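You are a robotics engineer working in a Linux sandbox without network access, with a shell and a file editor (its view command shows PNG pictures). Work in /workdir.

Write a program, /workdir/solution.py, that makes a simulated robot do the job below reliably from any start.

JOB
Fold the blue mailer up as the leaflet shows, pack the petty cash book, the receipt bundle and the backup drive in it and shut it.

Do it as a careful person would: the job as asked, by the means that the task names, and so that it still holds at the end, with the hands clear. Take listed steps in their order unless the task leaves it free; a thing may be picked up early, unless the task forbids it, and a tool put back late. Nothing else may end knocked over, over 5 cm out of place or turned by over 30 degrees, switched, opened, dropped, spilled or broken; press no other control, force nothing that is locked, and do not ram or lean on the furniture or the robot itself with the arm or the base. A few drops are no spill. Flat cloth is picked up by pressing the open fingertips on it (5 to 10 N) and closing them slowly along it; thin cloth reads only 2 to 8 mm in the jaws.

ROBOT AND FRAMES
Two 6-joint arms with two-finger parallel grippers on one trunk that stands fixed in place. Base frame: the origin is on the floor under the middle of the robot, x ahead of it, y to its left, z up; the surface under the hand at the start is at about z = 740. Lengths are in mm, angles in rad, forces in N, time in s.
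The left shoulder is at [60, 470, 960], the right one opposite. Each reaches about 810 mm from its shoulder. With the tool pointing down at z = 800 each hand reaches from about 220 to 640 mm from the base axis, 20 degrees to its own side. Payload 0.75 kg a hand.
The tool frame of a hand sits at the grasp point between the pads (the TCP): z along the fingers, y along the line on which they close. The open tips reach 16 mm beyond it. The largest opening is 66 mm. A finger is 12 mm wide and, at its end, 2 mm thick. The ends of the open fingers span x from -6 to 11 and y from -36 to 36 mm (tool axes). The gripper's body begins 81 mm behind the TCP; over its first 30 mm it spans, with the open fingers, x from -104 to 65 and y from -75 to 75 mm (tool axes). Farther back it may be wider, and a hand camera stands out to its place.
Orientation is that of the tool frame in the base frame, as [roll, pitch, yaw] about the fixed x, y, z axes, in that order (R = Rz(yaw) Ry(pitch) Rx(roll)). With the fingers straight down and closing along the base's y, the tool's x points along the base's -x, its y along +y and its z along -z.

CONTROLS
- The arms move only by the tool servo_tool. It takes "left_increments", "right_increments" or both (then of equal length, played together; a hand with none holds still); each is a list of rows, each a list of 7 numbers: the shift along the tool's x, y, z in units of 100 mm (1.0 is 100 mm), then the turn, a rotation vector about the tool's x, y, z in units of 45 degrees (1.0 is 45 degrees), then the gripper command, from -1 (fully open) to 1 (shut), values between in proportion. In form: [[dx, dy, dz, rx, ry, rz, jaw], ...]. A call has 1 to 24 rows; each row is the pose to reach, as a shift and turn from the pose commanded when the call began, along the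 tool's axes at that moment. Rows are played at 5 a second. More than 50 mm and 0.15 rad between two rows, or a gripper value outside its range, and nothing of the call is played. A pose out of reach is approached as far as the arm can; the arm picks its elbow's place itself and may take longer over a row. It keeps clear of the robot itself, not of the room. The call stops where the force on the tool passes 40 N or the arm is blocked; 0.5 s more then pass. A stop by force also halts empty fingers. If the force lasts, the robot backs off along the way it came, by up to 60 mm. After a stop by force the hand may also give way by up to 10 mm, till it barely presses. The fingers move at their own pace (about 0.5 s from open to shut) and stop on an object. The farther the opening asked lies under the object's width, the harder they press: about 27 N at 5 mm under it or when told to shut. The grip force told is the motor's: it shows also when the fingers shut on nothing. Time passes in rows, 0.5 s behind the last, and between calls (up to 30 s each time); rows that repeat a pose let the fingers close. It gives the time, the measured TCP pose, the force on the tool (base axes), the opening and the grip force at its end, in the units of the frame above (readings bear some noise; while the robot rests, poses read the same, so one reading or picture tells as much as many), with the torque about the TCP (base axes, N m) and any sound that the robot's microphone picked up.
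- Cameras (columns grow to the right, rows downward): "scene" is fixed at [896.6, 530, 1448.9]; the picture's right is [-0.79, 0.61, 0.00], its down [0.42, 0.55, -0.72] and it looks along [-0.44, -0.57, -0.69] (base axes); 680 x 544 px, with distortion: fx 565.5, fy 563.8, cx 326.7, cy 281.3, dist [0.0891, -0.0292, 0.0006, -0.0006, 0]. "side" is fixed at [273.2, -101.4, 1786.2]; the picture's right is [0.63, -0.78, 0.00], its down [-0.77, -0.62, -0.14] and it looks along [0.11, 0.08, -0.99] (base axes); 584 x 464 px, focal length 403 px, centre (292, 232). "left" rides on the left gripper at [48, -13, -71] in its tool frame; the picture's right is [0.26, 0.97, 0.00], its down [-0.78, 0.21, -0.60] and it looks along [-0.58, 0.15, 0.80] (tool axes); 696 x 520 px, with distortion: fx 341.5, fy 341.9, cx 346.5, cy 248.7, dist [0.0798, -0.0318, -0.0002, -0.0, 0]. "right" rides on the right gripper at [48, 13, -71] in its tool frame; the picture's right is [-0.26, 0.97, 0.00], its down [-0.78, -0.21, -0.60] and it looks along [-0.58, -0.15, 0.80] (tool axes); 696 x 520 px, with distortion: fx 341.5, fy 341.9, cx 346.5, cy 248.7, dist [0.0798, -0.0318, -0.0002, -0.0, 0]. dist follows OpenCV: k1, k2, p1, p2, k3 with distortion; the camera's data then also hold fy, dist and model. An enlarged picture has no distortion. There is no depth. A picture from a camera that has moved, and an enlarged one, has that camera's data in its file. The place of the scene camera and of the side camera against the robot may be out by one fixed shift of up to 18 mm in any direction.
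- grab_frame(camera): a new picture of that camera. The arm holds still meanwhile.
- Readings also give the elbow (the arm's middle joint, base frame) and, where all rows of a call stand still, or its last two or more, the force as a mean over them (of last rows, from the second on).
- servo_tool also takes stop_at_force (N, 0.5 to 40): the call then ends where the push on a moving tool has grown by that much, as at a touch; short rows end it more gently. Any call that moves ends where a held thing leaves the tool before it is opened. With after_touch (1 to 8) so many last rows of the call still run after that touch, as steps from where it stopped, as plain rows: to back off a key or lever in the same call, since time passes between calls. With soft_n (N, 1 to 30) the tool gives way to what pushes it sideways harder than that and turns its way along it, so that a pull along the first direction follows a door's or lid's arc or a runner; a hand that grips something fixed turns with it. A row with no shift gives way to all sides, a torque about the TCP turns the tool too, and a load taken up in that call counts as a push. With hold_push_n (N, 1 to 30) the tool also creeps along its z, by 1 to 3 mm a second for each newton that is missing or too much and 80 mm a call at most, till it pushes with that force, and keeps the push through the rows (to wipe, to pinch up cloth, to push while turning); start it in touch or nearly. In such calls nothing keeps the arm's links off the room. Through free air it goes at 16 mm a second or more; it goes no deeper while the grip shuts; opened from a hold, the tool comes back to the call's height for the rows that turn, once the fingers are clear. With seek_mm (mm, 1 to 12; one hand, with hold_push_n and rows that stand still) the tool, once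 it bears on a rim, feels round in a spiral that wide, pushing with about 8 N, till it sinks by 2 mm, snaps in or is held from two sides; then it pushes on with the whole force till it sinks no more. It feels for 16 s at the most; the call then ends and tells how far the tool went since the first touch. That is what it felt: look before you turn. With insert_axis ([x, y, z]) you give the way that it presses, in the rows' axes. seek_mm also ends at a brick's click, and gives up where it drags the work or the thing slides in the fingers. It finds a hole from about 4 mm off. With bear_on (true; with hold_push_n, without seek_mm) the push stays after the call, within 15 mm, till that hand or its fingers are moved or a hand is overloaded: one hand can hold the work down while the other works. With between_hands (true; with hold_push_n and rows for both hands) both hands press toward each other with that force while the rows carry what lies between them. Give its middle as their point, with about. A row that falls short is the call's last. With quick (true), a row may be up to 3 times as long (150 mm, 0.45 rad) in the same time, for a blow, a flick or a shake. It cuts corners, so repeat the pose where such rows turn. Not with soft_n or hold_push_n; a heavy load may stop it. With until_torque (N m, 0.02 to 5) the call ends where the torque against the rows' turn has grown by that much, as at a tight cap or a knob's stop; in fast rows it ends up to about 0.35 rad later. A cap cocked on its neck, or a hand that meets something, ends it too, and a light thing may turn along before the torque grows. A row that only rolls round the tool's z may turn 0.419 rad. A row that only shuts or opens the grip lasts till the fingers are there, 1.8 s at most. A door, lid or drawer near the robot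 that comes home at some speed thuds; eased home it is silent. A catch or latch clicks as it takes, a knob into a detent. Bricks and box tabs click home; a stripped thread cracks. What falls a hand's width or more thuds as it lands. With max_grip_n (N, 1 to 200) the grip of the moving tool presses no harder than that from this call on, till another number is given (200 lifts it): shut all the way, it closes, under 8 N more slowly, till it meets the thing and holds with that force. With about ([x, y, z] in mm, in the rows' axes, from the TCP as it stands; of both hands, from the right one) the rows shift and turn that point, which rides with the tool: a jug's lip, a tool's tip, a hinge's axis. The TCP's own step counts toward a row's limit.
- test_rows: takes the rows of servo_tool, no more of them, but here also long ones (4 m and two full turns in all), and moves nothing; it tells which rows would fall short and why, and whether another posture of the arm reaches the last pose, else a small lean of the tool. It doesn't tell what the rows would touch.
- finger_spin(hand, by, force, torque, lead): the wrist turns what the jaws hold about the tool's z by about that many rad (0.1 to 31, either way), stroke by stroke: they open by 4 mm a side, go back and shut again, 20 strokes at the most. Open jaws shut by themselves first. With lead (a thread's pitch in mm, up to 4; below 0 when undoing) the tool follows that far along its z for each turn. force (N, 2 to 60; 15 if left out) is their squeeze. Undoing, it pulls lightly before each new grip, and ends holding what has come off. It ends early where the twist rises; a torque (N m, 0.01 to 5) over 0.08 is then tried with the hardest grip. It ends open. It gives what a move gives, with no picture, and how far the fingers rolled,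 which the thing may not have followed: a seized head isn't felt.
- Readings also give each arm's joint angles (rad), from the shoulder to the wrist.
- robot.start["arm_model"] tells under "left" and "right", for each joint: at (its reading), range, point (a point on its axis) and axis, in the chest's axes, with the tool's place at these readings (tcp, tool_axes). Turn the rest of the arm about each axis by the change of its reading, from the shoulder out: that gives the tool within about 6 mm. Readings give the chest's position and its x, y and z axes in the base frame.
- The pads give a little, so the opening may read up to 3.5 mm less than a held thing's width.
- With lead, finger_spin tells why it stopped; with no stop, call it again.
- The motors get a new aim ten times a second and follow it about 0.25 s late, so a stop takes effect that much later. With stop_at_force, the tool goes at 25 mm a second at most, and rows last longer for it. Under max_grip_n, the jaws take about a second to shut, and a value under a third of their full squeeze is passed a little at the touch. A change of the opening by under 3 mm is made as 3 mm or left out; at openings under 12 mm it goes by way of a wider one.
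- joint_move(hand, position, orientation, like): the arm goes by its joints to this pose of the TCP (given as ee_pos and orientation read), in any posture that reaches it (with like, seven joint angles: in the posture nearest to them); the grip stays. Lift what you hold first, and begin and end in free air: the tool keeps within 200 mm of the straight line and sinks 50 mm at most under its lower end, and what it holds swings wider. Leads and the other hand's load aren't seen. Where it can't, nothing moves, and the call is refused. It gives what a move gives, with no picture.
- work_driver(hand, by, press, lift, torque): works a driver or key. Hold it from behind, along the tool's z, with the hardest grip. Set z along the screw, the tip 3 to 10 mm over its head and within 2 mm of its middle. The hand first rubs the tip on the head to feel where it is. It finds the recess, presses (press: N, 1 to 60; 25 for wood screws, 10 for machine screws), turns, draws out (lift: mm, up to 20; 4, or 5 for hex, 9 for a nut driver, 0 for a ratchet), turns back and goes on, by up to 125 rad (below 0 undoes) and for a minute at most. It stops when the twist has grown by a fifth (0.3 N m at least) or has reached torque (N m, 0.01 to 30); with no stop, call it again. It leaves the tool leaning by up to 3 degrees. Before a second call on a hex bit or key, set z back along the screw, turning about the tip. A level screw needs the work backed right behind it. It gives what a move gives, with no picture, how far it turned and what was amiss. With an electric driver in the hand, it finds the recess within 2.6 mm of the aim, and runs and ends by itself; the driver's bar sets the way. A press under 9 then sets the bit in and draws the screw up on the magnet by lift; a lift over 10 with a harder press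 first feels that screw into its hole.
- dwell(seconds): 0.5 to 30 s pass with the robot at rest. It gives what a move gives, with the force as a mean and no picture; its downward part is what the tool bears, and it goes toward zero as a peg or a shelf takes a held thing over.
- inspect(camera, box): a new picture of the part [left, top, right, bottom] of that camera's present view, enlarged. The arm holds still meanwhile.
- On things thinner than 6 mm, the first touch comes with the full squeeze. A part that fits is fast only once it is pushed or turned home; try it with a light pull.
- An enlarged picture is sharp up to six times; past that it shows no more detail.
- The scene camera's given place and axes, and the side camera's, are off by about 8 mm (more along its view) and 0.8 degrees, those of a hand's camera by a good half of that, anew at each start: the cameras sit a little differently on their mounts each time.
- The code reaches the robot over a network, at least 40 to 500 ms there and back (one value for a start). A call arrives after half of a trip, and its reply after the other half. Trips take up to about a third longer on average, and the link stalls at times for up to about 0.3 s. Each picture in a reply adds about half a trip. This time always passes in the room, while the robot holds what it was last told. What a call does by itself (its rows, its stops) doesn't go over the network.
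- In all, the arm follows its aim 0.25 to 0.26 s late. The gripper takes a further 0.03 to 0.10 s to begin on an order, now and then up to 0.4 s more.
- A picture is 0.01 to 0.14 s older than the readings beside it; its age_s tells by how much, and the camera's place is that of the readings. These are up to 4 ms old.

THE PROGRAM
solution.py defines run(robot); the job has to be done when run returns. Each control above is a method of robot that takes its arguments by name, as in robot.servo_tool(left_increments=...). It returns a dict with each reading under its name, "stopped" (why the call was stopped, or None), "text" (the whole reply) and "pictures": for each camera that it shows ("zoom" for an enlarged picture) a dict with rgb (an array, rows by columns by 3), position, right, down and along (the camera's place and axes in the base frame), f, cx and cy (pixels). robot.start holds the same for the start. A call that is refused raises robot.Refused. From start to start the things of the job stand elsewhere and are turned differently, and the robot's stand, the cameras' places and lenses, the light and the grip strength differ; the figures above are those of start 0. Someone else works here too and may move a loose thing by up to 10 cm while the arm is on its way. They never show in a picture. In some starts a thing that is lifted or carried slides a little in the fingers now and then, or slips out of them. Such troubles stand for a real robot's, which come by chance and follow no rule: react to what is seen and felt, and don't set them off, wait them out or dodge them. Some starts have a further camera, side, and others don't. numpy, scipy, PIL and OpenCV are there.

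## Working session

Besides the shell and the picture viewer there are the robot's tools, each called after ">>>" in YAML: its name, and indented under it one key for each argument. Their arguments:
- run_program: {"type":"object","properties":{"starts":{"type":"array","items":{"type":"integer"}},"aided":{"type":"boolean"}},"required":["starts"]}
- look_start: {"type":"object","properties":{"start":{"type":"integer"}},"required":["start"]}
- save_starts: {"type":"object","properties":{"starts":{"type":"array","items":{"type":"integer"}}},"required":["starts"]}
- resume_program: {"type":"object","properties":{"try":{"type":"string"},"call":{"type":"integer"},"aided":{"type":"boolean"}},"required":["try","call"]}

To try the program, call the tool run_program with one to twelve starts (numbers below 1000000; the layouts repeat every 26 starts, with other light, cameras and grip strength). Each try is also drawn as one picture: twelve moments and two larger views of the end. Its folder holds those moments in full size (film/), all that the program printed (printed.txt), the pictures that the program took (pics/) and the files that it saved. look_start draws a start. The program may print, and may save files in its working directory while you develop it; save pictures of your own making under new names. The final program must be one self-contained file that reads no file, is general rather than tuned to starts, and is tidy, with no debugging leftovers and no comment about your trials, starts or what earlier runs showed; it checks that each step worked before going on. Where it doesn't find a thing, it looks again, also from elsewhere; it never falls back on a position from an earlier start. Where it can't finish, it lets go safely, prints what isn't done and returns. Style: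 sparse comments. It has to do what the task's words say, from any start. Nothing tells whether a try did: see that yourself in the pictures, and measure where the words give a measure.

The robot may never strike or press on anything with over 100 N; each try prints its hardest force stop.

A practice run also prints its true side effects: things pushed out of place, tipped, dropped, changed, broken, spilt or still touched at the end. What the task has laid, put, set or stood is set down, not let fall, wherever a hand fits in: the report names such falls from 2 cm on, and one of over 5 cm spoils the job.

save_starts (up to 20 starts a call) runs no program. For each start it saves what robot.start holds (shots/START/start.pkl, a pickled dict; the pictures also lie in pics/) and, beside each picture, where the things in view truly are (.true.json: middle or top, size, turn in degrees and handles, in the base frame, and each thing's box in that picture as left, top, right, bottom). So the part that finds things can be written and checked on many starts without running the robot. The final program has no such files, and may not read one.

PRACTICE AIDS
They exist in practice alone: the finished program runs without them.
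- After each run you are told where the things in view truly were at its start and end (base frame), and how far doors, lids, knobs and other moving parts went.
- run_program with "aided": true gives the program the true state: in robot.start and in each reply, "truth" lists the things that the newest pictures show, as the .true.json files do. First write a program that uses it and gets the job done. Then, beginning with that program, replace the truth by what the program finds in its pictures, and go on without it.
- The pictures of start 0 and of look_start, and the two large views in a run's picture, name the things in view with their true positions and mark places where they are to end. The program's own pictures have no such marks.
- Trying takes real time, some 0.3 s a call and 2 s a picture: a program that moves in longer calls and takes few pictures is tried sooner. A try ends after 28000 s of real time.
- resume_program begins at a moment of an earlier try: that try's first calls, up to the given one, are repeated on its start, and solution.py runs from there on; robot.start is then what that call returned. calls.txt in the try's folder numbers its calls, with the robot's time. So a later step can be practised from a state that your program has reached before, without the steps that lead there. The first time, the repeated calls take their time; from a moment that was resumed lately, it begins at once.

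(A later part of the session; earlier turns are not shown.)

```bash
cd /workdir; cat src/g_cal.py; sed -n 1,290p src/h_job.py
```

```text
# ---------------------------------------------------------------- getting to know the arms

def hand_pose(s, point, heading, tilt, spin):
    """Tool pose with the fingertips' middle at `point`; given for the left hand, mirrored for the right (s = -1)."""
    R = attitude(s * heading, tilt, s * spin)
    return frame(R, vec(1, s, 1) * point - R @ TIP)


def rest_pose(s):
    return hand_pose(s, (340, 390, 980), -90, 10, -60)


# fingertip place (y from the blank's middle), heading, tilt, spin
SURVEY = [((330, 230, 960), -90, 10, -50), ((300, 130, 930), -90, 0, -10), ((290, 40, 860), -70, 25, 10),
          ((330, -30, 850), -90, 35, 55), ((400, 40, 900), -90, 30, -60), ((470, 60, 900), -80, 20, -150),
          ((480, 190, 880), -130, 15, -170), ((400, 260, 840), -90, 15, -110), ((300, 270, 830), -90, 35, -70),
          ((310, 200, 850), 0, 15, -20)]
SURVEY_PAIRS = [(0, 0), (1, 9), (2, 8), (3, 7), (4, 7), (5, 6), (6, 5), (7, 4), (8, 3), (9, 2), (0, 1)]


def calibrate(rig):
    """Looks at the flat blank from many postures to learn the arms' and cameras' errors; gives the blank's place."""
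    views = [rig.view(c, p) for c, p in rig.robot.start['pictures'].items()]
    for h in HANDS:
        rig.jump(h, rest_pose(SIDE[h]))
    place = search_blank(views + [rig.look(c) for c in rig.fixed])
    if place is None:
        raise Failed('the blank was not found')
    sightings, across = [], np.clip(place[1], -50, 50)
    for n, pair in enumerate(SURVEY_PAIRS):
        rig.swing({h: [hand_pose(SIDE[h], SURVEY[i][0] + Y * SIDE[h] * across, *SURVEY[i][1:])]
                   for h, i in zip(HANDS, pair)})
        for h in HANDS:
            view = rig.look(h)
            seen = sight_blank(view, on_table(*place), 8 if n < 3 else 2)
            if seen:
                sightings.append((SIDE[h], view.motors, *seen))
        if sightings:
            place, rig.error, misfit = adjust(sightings, place)
    print('CAL', len(sightings), misfit.round(1).max())
    rig.swing({h: [rest_pose(SIDE[h])] for h in HANDS})
    for c in rig.fixed:
        view = rig.look(c)
        if sight_blank(view, on_table(*place), 3):
            rig.fixed[c] = view
    return place


# ---------------------------------------------------------------- the job

PARKING = {RECEIPTS: vec(285, -480), BOOK: vec(430, -460), DRIVE: vec(420, 470)}
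FIRST_PLACE, WORK_PLACE = vec(330, 10, 3), vec(402, 0, 0)
LETTER = {1: 'L', -1: 'R'}


def within_reach(s, point, spin=None):
    """A fingertip pose at a point of the base frame, leaning from the shoulder as far as the reach asks."""
    dx, dy = point[:2] - vec(60, 470 * s)
    heading = np.degrees(np.arctan2(dy, dx))
    tilt = np.interp(np.hypot(dx, dy), [525, 620, 700, 750], [6, 23, 40, 55])
    R = attitude(heading, tilt, heading if spin is None else spin)
    return frame(R, point - R @ TIP)


def polar(r, angle, behind=0.0):
    """A point `r` along a panel that stands at `angle`, and `behind` its middle plane: (along the flat, off it)."""
    return vec(r * cosd(angle) + behind * sind(angle), r * sind(angle) - behind * cosd(angle))


def leaned(T, degrees):
    """The pose swung about the jaws' line at the fingertips, which draws the gripper's body back."""
    R = turn(Y, -degrees)
    return T @ frame(R, TIP - R @ TIP)


def leaning(du, dv):
    """Heading and tilt of fingers that go that far along u and v for each mm down."""
    return np.degrees([np.arctan2(dv, du), np.arctan(np.hypot(du, dv))])


def stages(a, b, step):
    return np.linspace(a, b, max(1, int(np.ceil(abs(b - a) / step))) + 1)


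class Job:
    def __init__(self, robot):
        self.rig = Rig(robot)
        self.place = None
        self.angles = dict.fromkeys(CREASES, 0.0)
        self.items = {}
        self.holder = None

    # ---- poses in the box's frame, given for the left hand and mirrored for the right

    def ground(self, place=None):
        x, y, yaw = self.place if place is None else place
        return frame(turn(Z, yaw), (x, y, TABLE))

    def at(self, s, point, heading, tilt, spin, finger=0.0):
        """Tool pose with `point` at the fingertips' middle, or `finger` mm from it along the jaws' line."""
        return self.ground() @ hand_pose(s, vec(*point), heading, tilt, spin) @ frame(None, (0, -s * finger, 0))

    def clamp(self, s, panel, angles, point, slant, flipped=False):
        """Tool pose with the jaws across a flap at a point of the flat blank; `slant` turns the fingers toward +u."""
        z, y = vec(sind(slant), -s * cosd(slant), 0), Z * s * (1 if flipped else -1)
        R = np.c_[np.cross(y, z), y, z]
        F = panel_frames(shift(self.ground(), Z * 2.1), {**self.angles, **angles})[panel]
        return F @ frame(R, vec(point[0], s * point[1], 0) - R @ TIP)

    def ready(self, s, spin=-45):
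        return self.at(s, (-50, 205, 140), -90, 15, spin)

    def stand_by(self, *sides):
        self.rig.swing({HAND[s]: [self.ready(s)] for s in sides})

    def views(self):
        frames = panel_frames(on_table(*self.place), self.angles)
        points = np.vstack([apply(frames[name], np.pad(p[3], ((0, 0), (0, 1)))) for name, p in PANELS.items()])
        points = np.vstack([points + d for d in block((-25, 25), (-25, 25), (0, 25))])
        return [self.rig.zoom(c, points) for c in self.rig.fixed] + [self.rig.look(h) for h in HANDS]

    # ---- pressing and dragging

    def press_on(self, poses, force):
        """Sets shut fingertips down from just above and bears on what lies under them."""
        self.rig.move({h: [shift(T, Z * 13)] for h, T in poses.items()})
        self.rig.move({h: [T] for h, T in poses.items()}, step=3)
        self.rig.press({h: -force * Z for h in poses})

    def lift_off(self, hands, height):
        rig = self.rig
        rig.relax(*hands)
        rig.move({h: [shift(rig.goal[h], Z * z) for z in (4, 12, height)] for h in hands}, step=25)

    def drag(self, paths, force, step):
        self.rig.swing({h: [(shift(path[0], Z * 70), SHUT)] for h, path in paths.items()})
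        self.press_on({h: path[0] for h, path in paths.items()}, force)
        self.rig.move({h: path[1:] for h, path in paths.items()}, step=step)
        self.lift_off(list(paths), 70)

    def hold(self, s, point, angles, force):
        """One fingertip holds the blank down while the other hand works."""
        self.let_go()
        h, T = HAND[s], self.at(s, (*point, 1), *angles)
        self.rig.swing({h: [(self.ready(s, np.clip(angles[2], -150, 60)), SHUT), shift(T, Z * 95)]})
        self.press_on({h: T}, force)
        self.holder = s

    def let_go(self):
        if self.holder:
            s, self.holder = self.holder, None
            self.lift_off([HAND[s]], 95)
            self.stand_by(s)

    def clear_table(self):
        """Slides the three things aside, within easy reach and out of the blank's way."""
        for names in ((RECEIPTS, DRIVE), (BOOK,)):
            for _ in range(4):
                self.find_items()
                paths = {}
                for name in names:
                    s, here = int(np.sign(PARKING[name][1])), self.items[name][:2]
                    if np.linalg.norm(here - PARKING[name]) > 35:
                        via = vec(455, -340) if name == BOOK and here[0] > 480 else (here + PARKING[name]) / 2
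                        points = np.vstack([np.linspace(here, via, 4), np.linspace(via, PARKING[name], 4)[1:]])
                        paths[HAND[s]] = [within_reach(s, vec(*p, TABLE + THICK - 1)) for p in points]
                if not paths:
                    break
                self.drag(paths, 4, 12)
                self.rig.swing({h: [rest_pose(SIDE[h])] for h in paths})
            else:
                raise Failed('the things could not be slid aside')

    def shift_blank(self, target, point, spin):
        for _ in range(3):
            self.observe('shift')
            if np.abs(self.place - target)[:2].max() < 12 and abs(self.place[2] - target[2]) < 4:
                return
            places = np.linspace(self.place, target, 5)
            self.drag({HAND[s]: [within_reach(s, apply(self.ground(p), (point[0], s * point[1], 1)), p[2] + s * spin)
                                 for p in places] for s in (1, -1)}, 7, 7)
            self.stand_by(1, -1)
        raise Failed('the blank could not be slid into place')

    # ---- getting a flap off the table

    def pry(self, s, flaps, u, root, length, end, spin, enough):
        """Lifts a flap by a light pressure on its edge until its crease keeps it off the table."""
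        rig, h = self.rig, HAND[s]

        def tip(r, z):
            return self.at(s, (u, root + r + 6, z), -90, 5, spin, 33 * cosd(spin))
        for attempt in range(5):
            rig.swing({h: [(tip(length, 75), OPEN)]})
            self.observe('pry', h)
            if sum(self.angles[name] for name in flaps) > enough:
                return
            if attempt == 4:
                raise Failed('a flap could not be lifted off the table')
            rig.go(h, tip(length, 10))
            rig.settle(h, tries=2)
            rig.go(h, tip(length, -2), step=2)
            table = rig.pose(h)[2, 3] - tip(length, 0)[2, 3]
            rig.relax(h, lift=0.1)
            rig.grip(h, SHUT, 2)
            rig.go(h, tip(length, table - 2), step=2)
            rig.press({h: -6 * Z}, rows=1)
            rig.load[h] = np.zeros(3)
            rig.go(h, *[tip(*(polar(length, a) + (0, table))) for a in stages(0, end, 7)], step=3)
            self.note('pried', h)
            rig.wait(4)
            self.note('held', h)
            rig.grip(h, OPEN)
            rig.go(h, shift(rig.goal[h], Z * 30))

    def catch(self, h, T):
        """Slides the lower open finger under a raised flap and shuts the jaws on it."""
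        rig = self.rig
        outside = shift(T, -45 * unit(T[:3, 2] * (1, 1, 0)))
        rig.swing({h: [(shift(outside, Z * 70), OPEN)]})
        rig.go(h, outside, step=20)
        rig.settle(h, tries=3)
        rig.go(h, T, step=6)
        rig.go(h, (T, jaw_for(16)))
        rig.grip(h, SHUT)
        self.note('caught', h)
        return rig.width(h) > 0.8

    def slip_off(self, *hands):
        rig = self.rig
        rig.move({h: [(rig.goal[h], jaw_for(34))] * 2 + [rig.goal[h] @ frame(None, -70 * Z)] for h in hands}, step=20)

    # ---- front and back walls

    def start_back_wall(self):
        def grip(wall, wing):
            return self.clamp(1, 'wingL', {'back': wall, 'lid': 0, 'wingL': wing}, (185, 135), -15, flipped=True)
        self.hold(-1, (185, 45), (-50, 22, -60), 14)
        self.pry(1, ['wingL'], 208, 97, 60.5, 28, 0, 8)
        self.hold(-1, (-28, 65), (-35, 13, -90), 20)
        self.observe('wing')
        self.rig.swing({'left': [self.at(1, (170, 210, 120), -100, 25, -100)]})
        if not self.catch('left', grip(0, 44)):
            raise Failed('the lid wing was not caught')
        self.rig.go('left', *[grip(a, 44 - 0.35 * a) for a in stages(0, 112, 8)], step=10)
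        self.rig.wait(5)
        self.note('top', 'left')
        self.rig.go('left', *[grip(a, 5) for a in stages(112, 68, 8)], step=14)
        self.slip_off('left')
        self.angles.update(back=52, wingL=16)
        self.stand_by(1)
        self.let_go()

    def start_front_wall(self):
        def grip(wall, ear):
            return self.clamp(1, 'earFL', {'front': wall, 'earFL': ear}, (-103, 143), 15)
        self.pry(1, ['earFL'], -96, 105, 62.5, 45, 0, 8)
        if not self.catch('left', grip(0, 44)):
            raise Failed('the front ear was not caught')
        self.rig.go('left', *[grip(a, 44 + 0.18 * a) for a in stages(0, 64, 8)], step=10)
        self.rig.wait(4)
        self.note('top', 'left')
        self.rig.go('left', grip(52, 48), grip(42, 42), step=14)
        self.slip_off('left')
        self.angles.update(front=35, earFL=32)

    def flatten_ear(self):
        def tip(a, above=3):
            F = panel_frames(frame(None, Z * 2.1), {**self.angles, 'earFL': a})['earFL']
            return self.at(1, apply(F, (-104, 153, above)), -90, 12, -20)
        rig = self.rig
        rig.swing({'left': [(shift(tip(40), Z * 70), SHUT)]})
        self.observe('ear')
        rig.go('left', tip(self.angles['earFL'], 14), tip(-12), step=8)
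        rig.wait(4)
        self.note('flat', 'left')
        rig.go('left', shift(tip(10), Z * 70), step=20)
        self.angles.update(earFL=5)

    def crease_front_wall(self, end):
        def tip(a):
            lean, below = np.interp(a, [14, 45, 100, 150], [6, 12, 5, 0]), np.interp(a, [14, 60], [14, 11])
            r, z = polar(68.7, a, 1.4) - (below * np.tan(np.radians(lean + 4)) + np.interp(a, [25, 60], [4, 0]), below)
            if a > 70:
                r, z = polar(57, a, 2)
            return self.at(1, (-66.5 - r, 38, z + 2), *leaning(*np.tan(np.radians([lean, -15]))), 90, 33)
        rig = self.rig
        rig.swing({'left': [(self.ready(1, 30), OPEN)]})
        self.observe('front', 'left')
        begin = min(self.angles['front'], 75)
        outside = shift(tip(begin), -11 * self.ground()[:3, 0])
        rig.swing({'left': [shift(outside, Z * 60)]})
        rig.go('left', outside, step=15)
        rig.go('left', *[tip(a) for a in stages(begin, end, 14)], step=7)
        rig.settle('left', tries=1)
        rig.wait(5)
        self.note('front held', 'left')
        rig.go('left', *[tip(a) for a in stages(end, 76, 20)], shift(tip(76), Z * 60), step=15)
        self.angles.update(front=88, earFL=0)
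        self.stand_by(1)

    def push_back_wall(self, s, end, seconds):
        def rod(a, v=84):
            u, z = polar(76, a, 6)
            return self.at(s, (66.5 + u, v, z + 2), -100, 65, -100)
        rig, h, begin = self.rig, HAND[s], min(self.angles['back'], 80) - 8
        rig.swing({h: [(self.at(s, (20, 250, 140), -100, 40, -100), SHUT), shift(rod(begin, 220), Z * 50)]})
        rig.go(h, rod(begin, 190), rod(begin, 120))
        rig.go(h, rod(begin), *[rod(a) for a in stages(begin, end, 11)[1:]], step=7)
        if seconds:
            rig.settle(h, tries=2)
            rig.wait(seconds)
        self.note('back held', h)
        rig.go(h, *[rod(a) for a in stages(end, 74, 15)], rod(74, 215), step=15)
        self.angles.update(back=88)
        self.stand_by(s)

    def square_walls(self, s):
        """Nudges both walls upright: where they lean out, the ears stand too high for the side wall to roll over."""
        def tip(u, z=58):
            return self.at(s, (u, 50, z), -90, 10, 0)
        rig, h = self.rig, HAND[s]
        self.push_back_wall(s, 91, 0)
        rig.swing({h: [tip(-102, 105)]})
        rig.go(h, tip(-102))
        rig.go(h, tip(-88), tip(-73), step=5)
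        self.note('front nudged', h)
        rig.go(h, tip(-98), tip(-98, 105), step=15)
        self.angles.update(front=88)
        self.stand_by(s)

    def raise_walls(self):
        self.shift_blank(FIRST_PLACE, (100, 135), -15)
        self.start_back_wall()
        self.shift_blank(WORK_PLACE, (-10, 140), -75)
        self.mark('pose2')
```

```bash
cd /workdir; sed -n 290,540p src/h_job.py; cat devjob.py devtail.py e17.py e19.py
```

```text
        self.mark('pose2')
        self.hold(-1, (24, 40), (-90, 22, 100), 24)
        self.start_front_wall()
        self.mark('frontstart')
        if self.variant & 1:
            self.flatten_ear()
        self.repeat('the front wall', ['front'], 83, self.crease_front_wall, (154, 160, 165))
        self.hold(-1, (-20, 160), (-90, 40, -120), 20)
        self.observe('back', 'left')
        self.mark('front')
        self.repeat('the back wall', ['back'], 85, lambda end: self.push_back_wall(1, end, 5), (168, 172, 175))

    def repeat(self, what, creases, enough, step, ends):
        """Over-folds further and further, until the creases stay where they are needed."""
        for end in ends:
            step(end)
            self.observe(what)
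            if min(self.angles[name] for name in creases) > enough:
                return
        raise Failed(what + ' would not stay folded')

    # ---- ears and side walls

    def crease_ear(self, s, k, end):
        """Pushes a front (k = -1) or back (k = 1) ear round into the box."""
        def tip(a):
            v, u = polar(52, a, 5)
            if k < 0:
                angles = np.interp(a, [35, 80], [-70, -88]), 47, -60
            else:
                angles = np.interp(a, [0, 55, 105, 143], [-110, -88, -88, -75]), 54, np.interp(a, [105, 143], [0, 10])
            return self.at(s, (k * (66.5 - u), 105 + v, 25), *angles)
        rig, h, name = self.rig, HAND[s], 'ear' + 'FB'[k > 0] + LETTER[s]
        begin = min(self.angles[name], 70) - 20
        outside = tip(begin) @ frame(None, -45 * Z)
        rig.swing({h: [(shift(outside, Z * 60), SHUT)]})
        rig.go(h, outside, tip(begin))
        rig.go(h, *[tip(a) for a in stages(begin, end, 15)[1:]], step=7)
        rig.settle(h, tries=1)
        rig.wait(5)
        self.note(name + ' held', h)
        rig.go(h, *[tip(a) for a in stages(end, 70, 20)], tip(70) @ frame(None, -70 * Z), step=15)
        self.angles[name] = 88
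        self.stand_by(s)

    def hold_floor(self, s):
        if self.holder != s:
            self.hold(s, (-12, 55), (-90, 10, -180), 20)
            self.observe('held floor')

    def fold_ears(self, s):
        self.hold_floor(-s)
        for k in (-1, 1):
            self.repeat('an ear', ['ear' + 'FB'[k > 0] + LETTER[s]], 78, lambda end: self.crease_ear(s, k, end),
                        (148, 155, 160))

    def pry_side(self, s):
        self.hold_floor(-s)
        if self.angles['wing' + LETTER[s]] > 6:
            self.turn_wings((s,), -18, -2)
        self.pry(s, [name + LETTER[s] for name in ('outer', 'top', 'inner')], -12, 184.2, 67.3, 55, 0, 20)

    def astride(self, s, v, z, tilt, gap):
        """Jaws across a side wall, with the inner fingertip at (v, z)."""
        return leaned(self.at(s, (-22, v, z), -90, tilt, 0, -gap / 2), 16), jaw_for(gap)

    def roll_side(self, s):
        """The leading fingertip curls the side flap over the ears; the jaws then pinch it over its slots."""
        def jaws(*way):
            return [self.astride(s, *p) for p in way]
        rig, h, k = self.rig, HAND[s], LETTER[s]
        frames = panel_frames(frame(None, Z * 2.1), self.angles)
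        v, z = apply(frames['inner' + k], (0, s * 251.5, 0))[1:] * (s, 1)
        rig.swing({h: jaws((v + 20, z + 45, 48, 0))})
        rig.go(h, *jaws((v + 16, max(z - 18, 5), 48, 0)), step=15)
        rig.settle(h, tries=1)
        rig.go(h, *jaws((v, max(z - 18, 5), 48, 0), (222, 37, 48, 0), (197, 63, 48, 0), (169, 86, 48, 0),
                        (140, 100, 44, 20), (112, 103, 38, 52), (88, 99, 34, 64), (68, 86, 24, 64), (58, 68, 12, 64),
                        (60, 52, 4, 62), (68, 36, 0, 55), (77, 22, -2, 47), (80, 7, -2, 44)), step=6)
        self.note('roll', h)
        rig.go(h, *jaws((81, 9, -3, 36), (82, 12, -3, 31)), step=3)
        rig.go(h, *jaws((100, 12, -3, 0), (103, 13, 0, 0), (105, 15, 4, 0), (105, 15, 4, 0)), step=3)
        self.note('pinched', h)
        self.seat_side(s)

    def seat_side(self, s):
        def jaws(*way):
            return [self.astride(s, *p) for p in way]
        rig, h, k = self.rig, HAND[s], LETTER[s]
        rig.go(h, *jaws((105, 8, -5, 0), (105, 8, -5, 0)), step=3)
        self.note('rocked', h)
        rig.go(h, *jaws((94, 16, 0, 22), (88, 20, 0, 34), (88, 90, 0, 34)), step=15)
        self.note('released', h)
        rig.go(h, *jaws((103, 90, 0, 0)))
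        self.press_on({h: leaned(self.at(s, (-5, 103, 73), -90, 0, 0), 25)}, 25)
        self.note('pressed', h)
        self.lift_off([h], 50)
        self.angles.update({'outer' + k: 90, 'top' + k: 90, 'inner' + k: 90})
        self.stand_by(s)
        self.observe('rolled')
        if self.angles['top' + k] + self.angles['inner' + k] < 170:
            raise Failed('a side wall did not catch in its slots')

    # ---- packing

    def pack(self, name, level):
        rig = self.rig
        self.find_items()
        s = int(np.sign(self.items[name][1]))
        h = HAND[s]

        def grasp(z):
            x, y, yaw = self.items[name]
            return hand_pose(s, vec(x, s * y, TABLE + z), 0, 0, wrap(s * yaw + 45, 180) - 45)

        def inside_box(z, v=12):
            return self.at(s, (np.interp(z, [40, 62], [-9, -22]), v, z), 0, 0, -90)
        rig.swing({h: [(grasp(100), OPEN)]})
        self.find_items(h)
        rig.go(h, grasp(28))
        rig.settle(h)
        rig.go(h, grasp(4), step=6)
        rig.grip(h, SHUT, 20)
        self.note('gripped', h)
        rig.go(h, grasp(30), step=10)
        rig.swing({h: [inside_box(30, 260), inside_box(92, 200)]})
        floor = CARD + level * THICK + 4
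        rig.go(h, inside_box(92), inside_box(62), inside_box(floor + 14), step=22)
        rig.settle(h, within=2, tries=1)
        rig.go(h, inside_box(floor - 2), step=4)
        self.note('set', h)
        rig.grip(h, jaw_for(64))
        rig.go(h, inside_box(max(floor + 14, 40)), inside_box(62), inside_box(95), inside_box(110, 150), step=22)
        self.stand_by(s)
        self.observe('packed')

    # ---- the lid

    def turn_wings(self, sides, end, rest):
        """Clamps lid wings, holds them at `end` until the creases have set, and lets go at `rest`."""
        def grip(s, a):
            return self.clamp(s, 'wing' + LETTER[s], {'wing' + LETTER[s]: a}, (220, 137), -53)
        rig, hands = self.rig, [HAND[s] for s in sides]
        begin = {s: self.angles['wing' + LETTER[s]] for s in sides}
        rig.swing({HAND[s]: [(grip(s, begin[s]) @ frame(None, -70 * Z), jaw_for(50))] for s in sides})
        rig.move({HAND[s]: [grip(s, begin[s]), (grip(s, begin[s]), SHUT), grip(s, begin[s])] for s in sides}, step=15)
        self.note('wings', *hands)
        count = len(stages(begin[sides[0]], end, 9))
        rig.move({HAND[s]: [grip(s, a) for a in np.linspace(begin[s], end, count)] for s in sides}, step=12)
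        rig.wait(4)
        self.note('wings held', *hands)
        rig.move({HAND[s]: [grip(s, a) for a in stages(end, rest, 12)] for s in sides}, step=15)
        self.slip_off(*hands)
        self.angles.update({'wing' + LETTER[s]: rest for s in sides})
        self.stand_by(*sides)
        self.observe('wings')

    def crease_wings(self, end):
        """Pinches each wing against the lid."""
        def jaws(s, a, out=0):
            v, u = polar(45, a, 2)
            gap = (u + 2) / 0.95 + np.interp(a, [50, 90, 110], [16, 4, 0]) if a > 50 else 54
            lean = (lid[0] - 66.5) * 1.0
            return self.at(s, (66.5 + lean - u, 97 + v + out, lid[2]), -108, 65, -108, -gap / 2), jaw_for(gap)
        rig, sides = self.rig, (1, -1)
        lid = apply(panel_frames(frame(None, Z * 2.1), self.angles)['lid'], (214, 0, 0))
        begin = min(self.angles['wingL'], self.angles['wingR'], 85) - 12
        rig.swing({HAND[s]: [jaws(s, begin, 70)] for s in sides})
        rig.move({HAND[s]: [jaws(s, begin, 10)] for s in sides})
        rig.move({HAND[s]: [jaws(s, a) for a in stages(begin, end, 12)] for s in sides}, step=5)
        rig.wait(6)
        self.note('wings pinched', *HANDS)
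        rig.move({HAND[s]: [jaws(s, a) for a in stages(end, 80, 20)] + [jaws(s, 80, 100)] for s in sides}, step=12)
        self.angles.update(wingL=93, wingR=93)
        self.stand_by(1, -1)

    def hold_wall(self):
        """The right hand lays both open fingertips on its side wall, clear of the lid."""
        if self.holder != -1:
            self.let_go()
            T = self.at(-1, (0, 104, 76), -90, 70, -90)
            self.rig.swing({'right': [(shift(T, self.ground()[:3, :3] @ vec(0, -25, 50)), OPEN)]})
            self.rig.go('right', shift(T, Z * 13))
            self.rig.settle('right', tries=3)
            self.press_on({'right': T}, 13)
            self.holder = -1
            self.observe('held wall')

    def fold_tuck(self, end):
        def grip(a):
            return self.clamp(1, 'tuck', {'tuck': a}, (310, 25), -60)
        rig, begin = self.rig, self.angles['tuck']
        self.hold_wall()
        rig.swing({'left': [(shift(self.ready(1), Z * 170), jaw_for(50)), grip(begin) @ frame(None, -60 * Z)]})
        rig.go('left', grip(begin), (grip(begin), SHUT), grip(begin), step=15)
        self.note('tuck gripped', 'left')
        rig.go('left', *[grip(a) for a in stages(begin, end, 9)], step=12)
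        rig.wait(4)
        self.note('tuck held', *HANDS)
        rig.go('left', *[grip(a) for a in stages(end, 0.58 * end, 12)], step=15)
        self.slip_off('left')
        self.angles.update(tuck=0.58 * end)

    def shut_lid(self):
        """One finger steers the tuck flap in behind the front wall while the other presses the lid down."""
        def astride(lid, tuck, above=0):
            z, u = polar(LID, lid) + polar(40, lid + tuck, 1.4)
            lean = np.interp(lid, [30, 65], [0, 22])
            gap = np.clip((40 * sind(tuck) + 1.4) / cosd(lid - lean), np.interp(lid, [20, 45], [64, 44]), 64)
            angles = leaning(np.tan(np.radians(lean)), np.interp(lid, [0, 45], [-0.8, -0.1]))
            return self.at(1, (66.5 - u, 5, 70.2 + z + above), *angles, -90, -gap / 2), jaw_for(gap)

        def on_lid(lid, r=100, lean=0, above=0):
            z, u = polar(r, lid, 1.4)
            return self.at(1, (66.5 - u, 5, 70.2 + z + above), *leaning(np.tan(np.radians(lean)), -0.1), -90, 33), OPEN
        rig = self.rig
        self.hold_wall()
        lid, tuck = self.angles['back'] + self.angles['lid'] - 90, self.angles['tuck']
        over, jaw = astride(lid, tuck, 45)
        rig.swing({'left': [(shift(over, Y * 130), jaw), over]})
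        rig.go('left', astride(lid, tuck, 12))
        rig.go('left', *[astride(a, np.interp(a, [0, 30, 45, 55], [tuck + 4, 76, 92, 112])) for a in stages(lid, 55, 5)],
               step=6)
        rig.settle('left', tries=1)
        self.note('tuck over', *HANDS)
        rig.go('left', astride(60, 113), astride(65, 113), astride(70, 110), step=3)
        self.note('tuck in', *HANDS)
        rig.go('left', on_lid(70, 86, 14), on_lid(71), step=4)
        self.note('opened', *HANDS)
        rig.go('left', *[on_lid(a) for a in stages(71, 91, 5)], step=4)
        self.note('down', *HANDS)
        rig.press({'left': -12 * Z})
        rig.wait(5)
        self.note('pressed', 'left')
        self.lift_off(['left'], 80)
        self.angles.update(lid=90, tuck=90)
        self.stand_by(1)
        self.observe('lid')

    def steps(self):
        return [('clear', self.clear_table), ('walls', self.raise_walls),
                ('earsL', lambda: self.fold_ears(1)), ('earsR', lambda: self.fold_ears(-1)),
                ('square', lambda: self.square_walls(-1)), ('pryR', lambda: self.pry_side(-1)),
                ('rollR', lambda: self.roll_side(-1)), ('pryL', lambda: self.pry_side(1)), ('rollL', lambda: self.roll_side(1)), ('free', self.let_go),
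                ('book', lambda: self.pack(BOOK, 0)), ('receipts', lambda: self.pack(RECEIPTS, 1)),
                ('drive', lambda: self.pack(DRIVE, 2)), ('wings0', lambda: self.turn_wings((1, -1), 92, 54)),
                ('wings', lambda: self.repeat('the wings', ['wingL', 'wingR'], 86, self.crease_wings, (157, 162, 166))),
                ('lid', lambda: self.fold_tuck(100)), ('tuck', self.shut_lid), ('end', self.let_go)]


import json, traceback, time
LOCALS=json.load(open('/workdir/locals.json'))
class DevJob(Job):
    variant=0; gauge=np.zeros(3); age=0
    def fresh(s,since):
        return {k:t for k,t in s.rig.robot.truth.items() if t['n']>=since}
    def true_state(s,since):
        spy=s.rig.robot; tr=s.fresh(since); ang=dict(s.angles); ang.update({spy.NAMES[k]:t['now'] for k,t in tr.items() if 'now' in t})
        b=spy.truth['blue mailer']; p0=vec(*b['centre'][:2],wrap(b['yaw']+90)); A,B=[np.zeros(2)],[p0[:2]]
        F=panel_frames(np.eye(4),ang)
        for k,t in tr.items():
            if k in spy.NAMES and PANELS[spy.NAMES[k]][0]=='floor': A.append(apply(F[spy.NAMES[k]],(*LOCALS[k+':pivot'],0))[:2]); B.append(t['pivot'][:2])
            elif k in spy.NAMES and abs(ang[spy.NAMES[k]])<3 and abs(ang[PANELS[spy.NAMES[k]][0]])<3 and k[-4:] in('wall',' top'): A.append(apply(F[spy.NAMES[k]],(*LOCALS[k+':centre'],0))[:2]); B.append(t['centre'][:2])
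        A,B=np.array(A),np.array(B,float)
        x=least_squares(lambda x:np.r_[(A@turn(Z,x[2])[:2,:2].T+x[:2]-B).ravel(),x[2]-p0[2]],p0).x
        return x,ang,[spy.NAMES[k] for k in tr if k in spy.NAMES]
    def say(s,tag,place,ang,hands=(),known=None):
        rig=s.rig; b=rig.robot.truth['blue mailer']
        o=f"{rig.now['time']:.0f} {tag} [{place[0]:.0f} {place[1]:.0f} {place[2]:.1f}]"+(f" TILT{b['tilt']}" if b.get('tilt') else '')+' '
        last=s.__dict__.setdefault('said',dict.fromkeys(CREASES,0))
        o+=' '.join(f'{k}={v:.0f}' for k,v in ang.items() if abs(v-last[k])>2.5 and k in known); last.update({k:v for k,v in ang.items() if abs(v-last[k])>2.5 and k in known})
        for h in hands: o+=f" |{h[0]} p{apply(inv(s.ground()),rig.tip(h)).round().astype(int)} m{rig.miss(h).round().astype(int)} F{rig.force(h).round().astype(int)} w{rig.width(h):.0f}"
        spy=rig.robot
        for l in spy.log[s.__dict__.get('heard',0) if s.__dict__.get('heard',0)<=len(spy.log) else 0:]:
            for t in l[2]['text'].split('\n'):
                if any(w in t.lower() for w in('sound','click','thud','heard','microph')) and len(t)<200: o+=' ~'+t
        s.heard=len(spy.log)
        s.log(o)
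    def log(s,o):
        with open('trace.txt','a') as f: print(o,file=f)
    def snap(s,tag,hands,kind,views):
        rig=s.rig; spy=rig.robot; n=len(spy.log); spy.tag=tag; views(); spy.tag=''
        place,ang,known=s.true_state(n+spy.base)
        spy.obs.append(dict(kind=kind,tag=tag,calls=(n,len(spy.log)),place=place,angles=dict(ang),known=known,gauge=s.gauge,believed=(s.place.copy(),dict(s.angles)),holder=s.holder,
            error=dict(rig.error),fixed={c:v.pose for c,v in rig.fixed.items()},goal=dict(rig.goal),truth=s.fresh(n+spy.base),items=dict(s.items)))
        s.say(tag,place,ang,hands,known); return place,ang
    def observe(s,tag,*hands):
        place,s.angles=s.snap(tag,(),'observe',s.views); s.place=place+s.gauge
    def note(s,tag,*hands):
        s.snap('  '+tag,hands,'note',s.views)
    def find_items(s,*hands):
        rig=s.rig
        s.snap('items',(),'items',lambda:[rig.look(c) for c in [*rig.fixed,*HANDS]])
        for k in PARKING:
            t=rig.robot.truth[k]; s.items[k]=vec(*t['centre'][:2],t['yaw']+90)+s.gauge
        s.log('    '+' '.join(f"{k[0]}{rig.robot.truth[k]['centre']} {rig.robot.truth[k]['yaw']+90:.0f} t{rig.robot.truth[k]['tilt']}" for k in PARKING))
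    def mark(s,name):
        spy=s.rig.robot; n=len(spy.log)-1+spy.base
        d={k:v for k,v in s.rig.__dict__.items() if k not in('robot','now','fixed')}
        fx={c:{k:(a if k not in('rgb','blue','hidden') else None) for k,a in v.__dict__.items()} for c,v in s.rig.fixed.items()}
        pickle.dump((n,d,fx,{k:v for k,v in s.__dict__.items() if k!='rig'},spy.truth),open(f'ck_{name}.pkl','wb')); s.log(f'MARK {name} call {n}')
    @classmethod
    def resume(cls,spy,path):
        n,d,fx,j,tr=pickle.load(open('/workdir/runs/'+path,'rb')); spy.base=n; spy.truth={**tr,**spy.truth}
        rig=Rig.__new__(Rig); rig.adrift=set(); rig.__dict__.update(d); rig.robot=spy; rig.now=spy.start if 'left_ee_pos' in spy.start else spy.dwell(seconds=0.5); rig.fixed={}
        for c,v in fx.items(): rig.fixed[c]=View.__new__(View); rig.fixed[c].__dict__.update(v)
        job=cls.__new__(cls); job.__dict__.update(j); job.heard=0; job.rig=rig; return job
    def begin(s):
        s.place=calibrate(s.rig); s.observe('cal'); cal=s.rig.robot.obs[-1]['believed'][0]; s.gauge=cal-s.place; s.place=cal; s.log(f'gauge {s.gauge} variant {s.variant}'); s.mark('cal')
    def play(s,first=None,last=None,fatal=('clear','walls')):
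        on=first is None
        for name,step in s.steps():
            on=on or name==first
            if not on: continue
            s.log('== '+name)
            try: step()
            except Exception as e:
                tb=[f'{f.name}:{f.lineno}' for f in traceback.extract_tb(e.__traceback__)][1:]
                o=f"FAIL {name} t={s.rig.now['time']:.0f} {type(e).__name__} {str(e)[:200]} {' '.join(tb[-5:])}"; s.log(o); print(o)
                s.note('failed',*HANDS)
                if fatal is True or name in fatal: return
                s.recover()
            s.mark(name)
            if name==last: break
        print('END',s.rig.now['time'],{k:round(v) for k,v in s.angles.items()})
    def recover(s):
        rig=s.rig
        for h in HANDS:
            rig.sync(h)
            try: rig.grip(h,OPEN); rig.go(h,shift(rig.goal[h],Z*80))
            except Failed as e: s.log(f'recover {e}')
        s.holder=None
        for h in HANDS: rig.jump(h,s.ready(SIDE[h]))
        s.observe('recovered')


import pickle
class Spy:
    def __init__(s,robot):
        s.r=robot; s.start=robot.start; s.Refused=robot.Refused; s.log=[]; s.truth={}; s.tag=''
        s.note('start',{},robot.start)
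    def note(s,name,k,r):
        for t in r.get('truth') or []: s.truth[t['name'].replace('blue mailer ','')]={**t,'n':len(s.log)+s.base}
        d={a:b for a,b in r.items() if a!='pictures'}
        P={c:{a:(b if a!='rgb' else cv2.imencode('.jpg',np.ascontiguousarray(b),[cv2.IMWRITE_JPEG_QUALITY,98,cv2.IMWRITE_JPEG_SAMPLING_FACTOR,cv2.IMWRITE_JPEG_SAMPLING_FACTOR_444])[1]) for a,b in p.items()} for c,p in r.get('pictures',{}).items()}
        s.log.append((name,k,d,P,s.tag))
    def __getattr__(s,name):
        def f(**k):
            r=getattr(s.r,name)(**k); s.note(name,k,r); return r
        return f
    def mark(s,name,rig,**extra):
        """checkpoint for resume_program"""
        d={k:v for k,v in rig.__dict__.items() if k not in('robot','now')}
        n=len(s.log)-1+s.base
        pickle.dump((n,d,extra,s.truth),open(f'ck_{name}.pkl','wb')); print('MARK',name,'call',n)
    base=0
    NAMES={'front wall':'front','back wall':'back','lid':'lid','tuck flap':'tuck',**{f'{a} {b}':c+a[0].upper() for a in('left','right') for b,c in(('back ear','earB'),('front ear','earF'),('lid wing','wing'),('outer wall','outer'),('wall top','top'),('inner wall','inner'))}}
    def angles(s):
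        return {s.NAMES[t['name'][12:]]:t['now'] for t in s.log[-1][2].get('truth',[]) if 'now' in t}
    def tell(s,tag,rig=None,*hands):
        b=s.truth.get('blue mailer',{})
        o=f"{tag} box{b.get('centre')} {b.get('yaw',0)+90} t{b.get('tilt')} "+' '.join(f'{k}={v:.0f}' for k,v in sorted(s.angles().items()) if abs(v)>0.9)
        for h in hands: o+=f" |{h[0]} miss{rig.miss(h)} F{rig.force(h).round().astype(int)} w{rig.width(h):.0f}"
        print(o)
    def restore(s,path):
        n,d,extra,tr=pickle.load(open('/workdir/runs/'+path,'rb')); s.base=n; s.truth={**tr,**s.truth}
        rig=Rig.__new__(Rig); rig.__dict__.update(d); rig.robot=s; rig.now=s.start if 'left_ee_pos' in s.start else s.dwell(seconds=0.5)
        if 'lean' not in d: rig.lean={h:np.zeros(6) for h in HANDS}; rig.bias={h:np.zeros(6) for h in HANDS}
        if 'load' not in d: rig.load={h:np.zeros(3) for h in HANDS}
        return rig,extra
    def save(s): pickle.dump(s.log,open('log.pkl','wb')); pickle.dump(s.obs,open('obs.pkl','wb'))
    obs=[]
np.set_printoptions(suppress=True,linewidth=200,precision=1)
def run(robot):
    spy=Spy(robot)
    try: experiment(spy)
    except Exception:
        import traceback; print(traceback.format_exc()[-900:])
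    finally: spy.save()
def experiment(robot):
    job=DevJob(robot); job.variant=int(robot.start['left_ee_pos'][0]*10)%4
    job.begin(); job.play(fatal=('clear','walls','earsL','earsR','rollR','rollL','wings0','lid','tuck'))
def experiment(robot):
    job=DevJob.resume(robot,'045_start2/ck_wings.pkl'); job.play(first='lid',fatal=True)
    job.rig.wait(3); job.observe('later')
```

```bash
cd /workdir; cat tk.py tk2.py tk3.py it1.py dry.py ob.py; ls runs | tail -30
```

```text
import os; os.environ['OPENBLAS_NUM_THREADS']='1'
from ob import *
import time
cv2.setNumThreads(1)
def getviews(L,o):
    rig=Rig.__new__(Rig); rig.error=o['error']; rig.fixed={c:type('V',(),{'pose':p}) for c,p in o['fixed'].items()}
    rig.now=[l[2] for l in L[:o['calls'][0]] if 'left_ee_pos' in l[2]][-1]
    return {c:rig.view(c,p) for c,p,_ in pics(L,o)}
def st(place,ang): return np.r_[place,[ang[k] for k in CREASES]]
TN={'front wall':'front','back wall':'back','lid':'lid','tuck flap':'tuck',**{f'{a} {b}':c+a[0].upper() for a in('left','right') for b,c in(('back ear','earB'),('front ear','earF'),('lid wing','wing'),('outer wall','outer'),('wall top','top'),('inner wall','inner'))}}
def truth(o): return st(o['place']+o['gauge'],{**o['believed'][1],**{TN[k]:t['now'] for k,t in o['truth'].items() if k in TN}})
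def draw(V,states,w=480,cols=((0,255,255),(255,0,255))):
    out=[]
    for c,v in V.items():
        im=bgr(v); im[v.hidden>0]=im[v.hidden>0]//2+np.array([0,0,40],np.uint8)
        for s,col in zip(states,cols):
            O=Outline(v,s[None],all_frames(s[None]),np.arange(len(EDGE)),0.8,2)
            for p,wt,g in zip(O.pixels[0],O.weight[0],O.strength[0].max(-1)):
                if wt>0.05: cv2.circle(im,tuple((p*8).astype(int)),14,col if g>0.6 or col!=cols[0] else (0,0,255),-1,cv2.LINE_AA,3)
        out.append(cv2.resize(im,(w,w*3//4),interpolation=cv2.INTER_AREA))
    return out
if __name__=='__main__':
    L,O=loadobs(sys.argv[1]); rows=[]
    for i in sys.argv[2].split(','):
        o=O[int(i)]; V=getviews(L,o); rows.append(np.hstack(draw(V,[truth(o)],470)))
    cv2.imwrite('tmp/ob.png',np.vstack(rows))
from tk import *
from multiprocessing import Pool
CAMS=(sys.argv[2] if len(sys.argv)>2 else 'scene,side,left,right').split(',')
def one(run):
    L,O=loadobs(run); out=[]; prev=None
    for i,o in enumerate(O):
        if o['kind']!='observe': continue
        tr=truth(o); b=st(*o['believed']); known=np.r_[[1,1,1],[k in o['known'] for k in CREASES]]>0
        if o['tag'] in('cal','recovered') or not any('left_ee_pos' in l[2] for l in L[:o['calls'][0]]): continue
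        V={c:v for c,v in getviews(L,o).items() if c in CAMS}
        rng=np.random.default_rng(i); sp=np.r_[3,3,1,np.full(16,2.)]
        d=np.abs(tr-b)
        if d[:2].max()>5 or d[2]>1.5: b[:3]=tr[:3]+rng.normal(size=3)*(8,8,2.5); sp[:3]=10,10,4
        for k in range(3,19):
            if d[k]>3 or abs(tr[k])>3: sp[k]=6
            if d[k]>8: sp[k]=15
            if CREASES[k-3][:3]=='top': sp[k]=3
        t=time.process_time(); s,sd,share=track(list(V.values()),b,sp); t=time.process_time()-t
        e=(s-tr)*known
        for k in('L','R'):
            a,c=3+CREASES.index('top'+k),3+CREASES.index('inner'+k)
            if known[a] and known[c]: e[c]+=e[a]
            e[a]=0
        out.append((run,i,o['tag'],e,sd,share,t,known,tr,b))
    return out
if __name__=='__main__':
    runs=[os.path.basename(d) for p in sys.argv[1].split(',') for d in sorted(glob.glob(f'runs/{p}*'))]
    R=sum(Pool(2).map(one,runs,1),[]); pickle.dump(R,open('tmp/tk2.pkl','wb'))
    E=np.array([r[3] for r in R]); N=['x','y','yaw']+CREASES
    print(len(R),'time',np.percentile([r[6] for r in R],[50,95]),'share',np.percentile([r[5] for r in R],[0,5,50]))
    print(' '.join(f'{n}:{np.percentile(np.abs(E[:,k]),90):.1f}' for k,n in enumerate(N)))
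    lim=np.r_[2,2,0.8,[2.5 if k in('front','back','lid') else 5 for k in CREASES]]; n=0
    for run,i,tag,e,sd,share,t,known,tr,b in R:
        bad=np.flatnonzero(np.abs(e)>lim)
        if len(bad):
            n+=1
            if n<45: print(run,i,tag,f'{share:.2f}',' '.join(f'{N[k]}:{e[k]:.1f}({sd[k]:.1f};t{tr[k]:.0f} b{b[k]:.0f})' for k in bad))
    print('bad',n)
from tk import *
R=pickle.load(open('tmp/tk2.pkl','rb')); rows=[]
for a in sys.argv[1:]:
    run,i=a.split(':'); r=[r for r in R if r[0]==run and r[1]==int(i)][0]; L,O=loadobs(run); V=getviews(L,O[int(i)])
    print(a,{k:(round(t),round(t+e)) for k,t,e in zip(CREASES,r[8][3:],r[3][3:]) if abs(t)>2 or abs(e)>2})
    rows.append(np.hstack(draw(V,[r[8]+r[3],r[8]],470)))
cv2.imwrite('tmp/ob.png',np.vstack(rows))
from tk import *
from multiprocessing import Pool
CAMS=sys.argv[2].split(',')
def one(run):
    L,O=loadobs(run); out=[]
    for i,o in enumerate(O):
        if o['kind']!='items' and o['tag']!='packed': continue
        V=[v for c,v in getviews(L,o).items() if c in CAMS]; s=f'{run} {i}'; t0=time.process_time()
        for lv,k in enumerate((BOOK,RECEIPTS,DRIVE)):
            t=o['truth'].get(k)
            if t is None: s+=' -'; continue
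            z=t['centre'][2]+7.5
            if z>757: sc,p=find_item(k,V,o['place'][:2],vec(45,75),z)
            else: sc,p=find_item(k,V,vec(500,0),vec(290,600),755)
            e=np.r_[p[:2]-t['centre'][:2]-o['gauge'][:2],wrap(p[2]-t['yaw']-90,180)]
            s+=f" {k[0]}{'B' if z>757 else ''} {sc:.2f} "+(f'!!{e.round()}' if np.abs(e).max()>3.5 else f'{np.abs(e).max():.0f}')
        out.append(s+f' t{time.process_time()-t0:.1f}')
    return out
runs=[os.path.basename(d) for p in sys.argv[1].split(',') for d in sorted(glob.glob(f'runs/{p}*'))]
for r in Pool(2).map(one,runs,1): print('\n'.join(r))
import os; os.environ['OPENBLAS_NUM_THREADS']='1'
from dev import *
from scipy.spatial import ConvexHull
import inspect as insp
NAMES=['fA','fB','rail','d405','bridge','cam','neck','upper','fore','fore2','wrist']
def plate2(o):
    g=np.stack(np.meshgrid(np.arange(o[:,0].min(),o[:,0].max(),12),np.arange(o[:,1].min(),o[:,1].max(),12)),-1).reshape(-1,2)
    g=g[inside(o,g)]; return np.vstack([np.c_[g,np.zeros(len(g))],rim_samples(o,5)[0]])
PL2={n:plate2(p[3]) for n,p in PANELS.items()}
EQ=lambda H: np.unique(ConvexHull(H).equations.round(5),axis=0)
def dense(H): return np.linspace(H[:,None],H[None],5).reshape(-1,3)
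def gap(A,B):
    if np.linalg.norm(A.mean(0)-B.mean(0))>260: return 99
    f=lambda A,B:(dense(B)@(e:=EQ(A))[:,:3].T+e[:,3]).max(1).min()
    return min(f(A,B),f(B,A))
class Fake:
    def __init__(s):
        s.cmd={h:rest_pose(SIDE[h]) for h in HANDS}; s.w={h:66. for h in HANDS}; s.t=0; s.n=0; s.job=None; s.q={h:solve_arm(SIDE[h],s.cmd[h]) for h in HANDS}
        s.start={**s.reply(),'pictures':{}}; s.on=True
    def reply(s):
        r={'stopped':None,'text':'','time':s.t}
        for h in HANDS:
            T=s.cmd[h]; r.update({h+'_ee_pos':T[:3,3],h+'_orientation':Rotation.from_matrix(T[:3,:3]).as_euler('xyz'),h+'_joint angles':np.insert(s.q[h]*joint_signs(SIDE[h]),2,0),h+'_force':[0,0,0],h+'_gripper_width':max(s.w[h],1.8)})
        return r
    def dwell(s,seconds): s.t+=seconds+0.6; s.n+=1; return s.reply()
    def joint_move(s,hand,position,orientation,like):
        s.cmd[hand]=frame(Rotation.from_euler('xyz',orientation).as_matrix(),position); s.q[hand]=solve_arm(SIDE[hand],s.cmd[hand]); s.t+=2.5; return s.reply()
    def servo_tool(s,**k):
        T0=dict(s.cmd); hs=[h for h in HANDS if h+'_increments' in k]; n=len(k[hs[0]+'_increments']); s.t+=0.75+0.2*n; s.n+=1; worst={}
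        def rec(key,d,lim):
            if d<lim: worst[key]=min(worst.get(key,99),round(d))
        j=s.job
        if s.on and j.place is not None:
            F=panel_frames(on_table(*j.place),j.angles); P=[(m,apply(F[m],PL2[m])) for m in PANELS]; allP=np.vstack([p for m,p in P]); lab=sum([[m]*len(p) for m,p in P],[])
        for i in range(n):
            for h in hs:
                r=np.array(k[h+'_increments'][i]); s.cmd[h]=T0[h]@frame(rot(r[3:6]*np.pi/4),r[:3]*100); s.w[h]=33*(1-r[6]); s.q[h]=solve_arm(SIDE[h],s.cmd[h],s.q[h])
            if not s.on or (n-1-i)%2: continue
            HH={h:arm_hulls(SIDE[h],s.q[h],s.w[h]) for h in HANDS}
            for h in hs:
                q=s.q[h]; m=np.degrees(np.minimum(q-Q_LOW,Q_HIGH-q)); rec(f'{h[0]}.j{m.argmin()}',m.min(),9); rec(h[0]+'.sing',np.degrees(q[4]),14)
                for nm,H in zip(NAMES,HH[h]):
                    if nm=='upper': continue
                    lo=H[H[:,2]<885]
                    if len(lo): rec(f'{h[0]}.{nm}-BEAM',lo[:,0].min()-195,3)
                    if nm not in('fA','fB'): rec(f'{h[0]}.{nm}-TABLE',H[:,2].min()-TABLE,14)
                    if j.place is not None and nm!='fore':
                        e=EQ(H); d=(allP@e[:,:3].T+e[:,3]).max(1); a=d.argmin()
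                        if nm in('fA','fB'):
                            if 'swing' in [f.function for f in insp.stack(0)[:6]]: rec(f'{h[0]}.f-{lab[a]}',d[a]-1.4,8)
                        else: rec(f'{h[0]}.{nm}-{lab[a]}',d[a]-1.4,8)
            if np.linalg.norm(s.cmd['left'][:3,3]-s.cmd['right'][:3,3])<330:
                for na,A in zip(NAMES,HH['left']):
                    for nb,B in zip(NAMES,HH['right']):
                        if 'upper' not in(na,nb): rec(f'HH {na}-{nb}',gap(A,B),18)
        if worst:
            st=[f'{f.function}:{f.lineno}' for f in insp.stack(0) if f.filename.endswith(('h_job.py','g_cal.py'))]
            print(f'{s.t:.0f}',' '.join(st[:2]),worst)
        return s.reply()
import builtins
import dev
dev.slack=lambda s,q:(np.zeros(6),np.zeros(6))
dev.STIFFNESS=STIFFNESS*1e6
class Dry(Job):
    variant=1
    n=0
    def observe(s,tag,*a):
        if tag=='shift' and getattr(s,'dragged',0): s.place=s.dragged_to; s.dragged=0
        if tag=='pry':
            fr=insp.stack(0)[1].frame.f_locals
            if fr['attempt']:
                for f in fr['flaps']: s.angles[f]=0 if f[:3]=='out' else 15 if f[:3] in('top','inn','win') else 26
    def drag(s,paths,force,step):
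        loc=insp.stack(0)[1].frame.f_locals; Job.drag(s,paths,force,step)
        if 'target' in loc: s.place=loc['target']
        else:
            for n in loc['names']: s.items[n]=vec(*PARKING[n],s.items[n][2])
    def find_items(s,*a): pass
    def note(s,*a): pass
    def mark(s,*a): pass
if __name__=='__main__':
    n=int(sys.argv[1]); o={}
    for f in glob.glob(f'shots/{n}/pics/*.true.json'):
        for t in json.load(open(f))['things']: o[t['name']]=t
    f=Fake(); j=f.job=Dry(f); b=o['blue mailer']; j.place=vec(*b['centre'][:2],b['yaw']+90)
    j.items={k:vec(*o[k]['centre'][:2],o[k]['yaw']+90) for k in PARKING}
    want=sys.argv[2:]
    if 'cal' in want:
        for pair in SURVEY_PAIRS: j.rig.swing({h:[hand_pose(SIDE[h],SURVEY[i][0]+Y*SIDE[h]*np.clip(j.place[1],-50,50),*SURVEY[i][1:])] for h,i in zip(HANDS,pair)}); print(pair)
        j.rig.swing({h:[rest_pose(SIDE[h])] for h in HANDS}); want.remove('cal')
        if not want: sys.exit()
    for name,step in j.steps():
        f.on=not want or name in want
        if f.on: print('==',name,round(f.t),f.n)
        step()
        if want and name==want[-1]: break
    print('time',f.t,f.n)
from dev import *
def loadobs(run):
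    d=glob.glob(f'/workdir/runs/*{run}')[0]; L=pickle.load(open(d+'/log.pkl','rb')); O=pickle.load(open(d+'/obs.pkl','rb'))
    return L,O
def pics(L,o):
    out=[]
    for l in L[o['calls'][0]:o['calls'][1]]:
        for c,p in l[3].items(): out.append((l[1]['camera'],{**p,'rgb':cv2.imdecode(p['rgb'],1)},l[2]))
    return out
if __name__=='__main__':
    L,O=loadobs(sys.argv[1])
    if len(sys.argv)==2:
        print(' | '.join(f"{i} {o['tag'].strip()}" for i,o in enumerate(O))); sys.exit()
    cams=sys.argv[3].split(',') if len(sys.argv)>3 else ['scene','side','left','right']; rows=[]; w=int(sys.argv[4]) if len(sys.argv)>4 else 480
    for i in sys.argv[2].split(','):
        o=O[int(i)]; r=[]
        for c,p,_ in pics(L,o):
            if c in cams:
                im=cv2.resize(p['rgb'][...,::-1],(w,w*3//4),interpolation=cv2.INTER_AREA); cv2.putText(im,f"{i} {o['tag'].strip()} {c}",(4,16),0,0.5,(0,255,255),1); r.append(im)
        while len(r)<len(cams): r.append(np.zeros_like(r[0]))
        rows.append(np.hstack(r))
    cv2.imwrite('tmp/ob.png',np.vstack(rows))
027_start15
028_start15
029_start15
030_start15
031_start15
032_start15
033_start15
034_start15
035_start15
036_start0
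036_start13
036_start15
036_start17
036_start2
036_start3
036_start4
036_start8
037_start2
038_start4
039_start2
040_start2
041_start2
042_start2
043_start2
044_start2
045_start2
046_start2
047_start2
048_start2
049_start2
```

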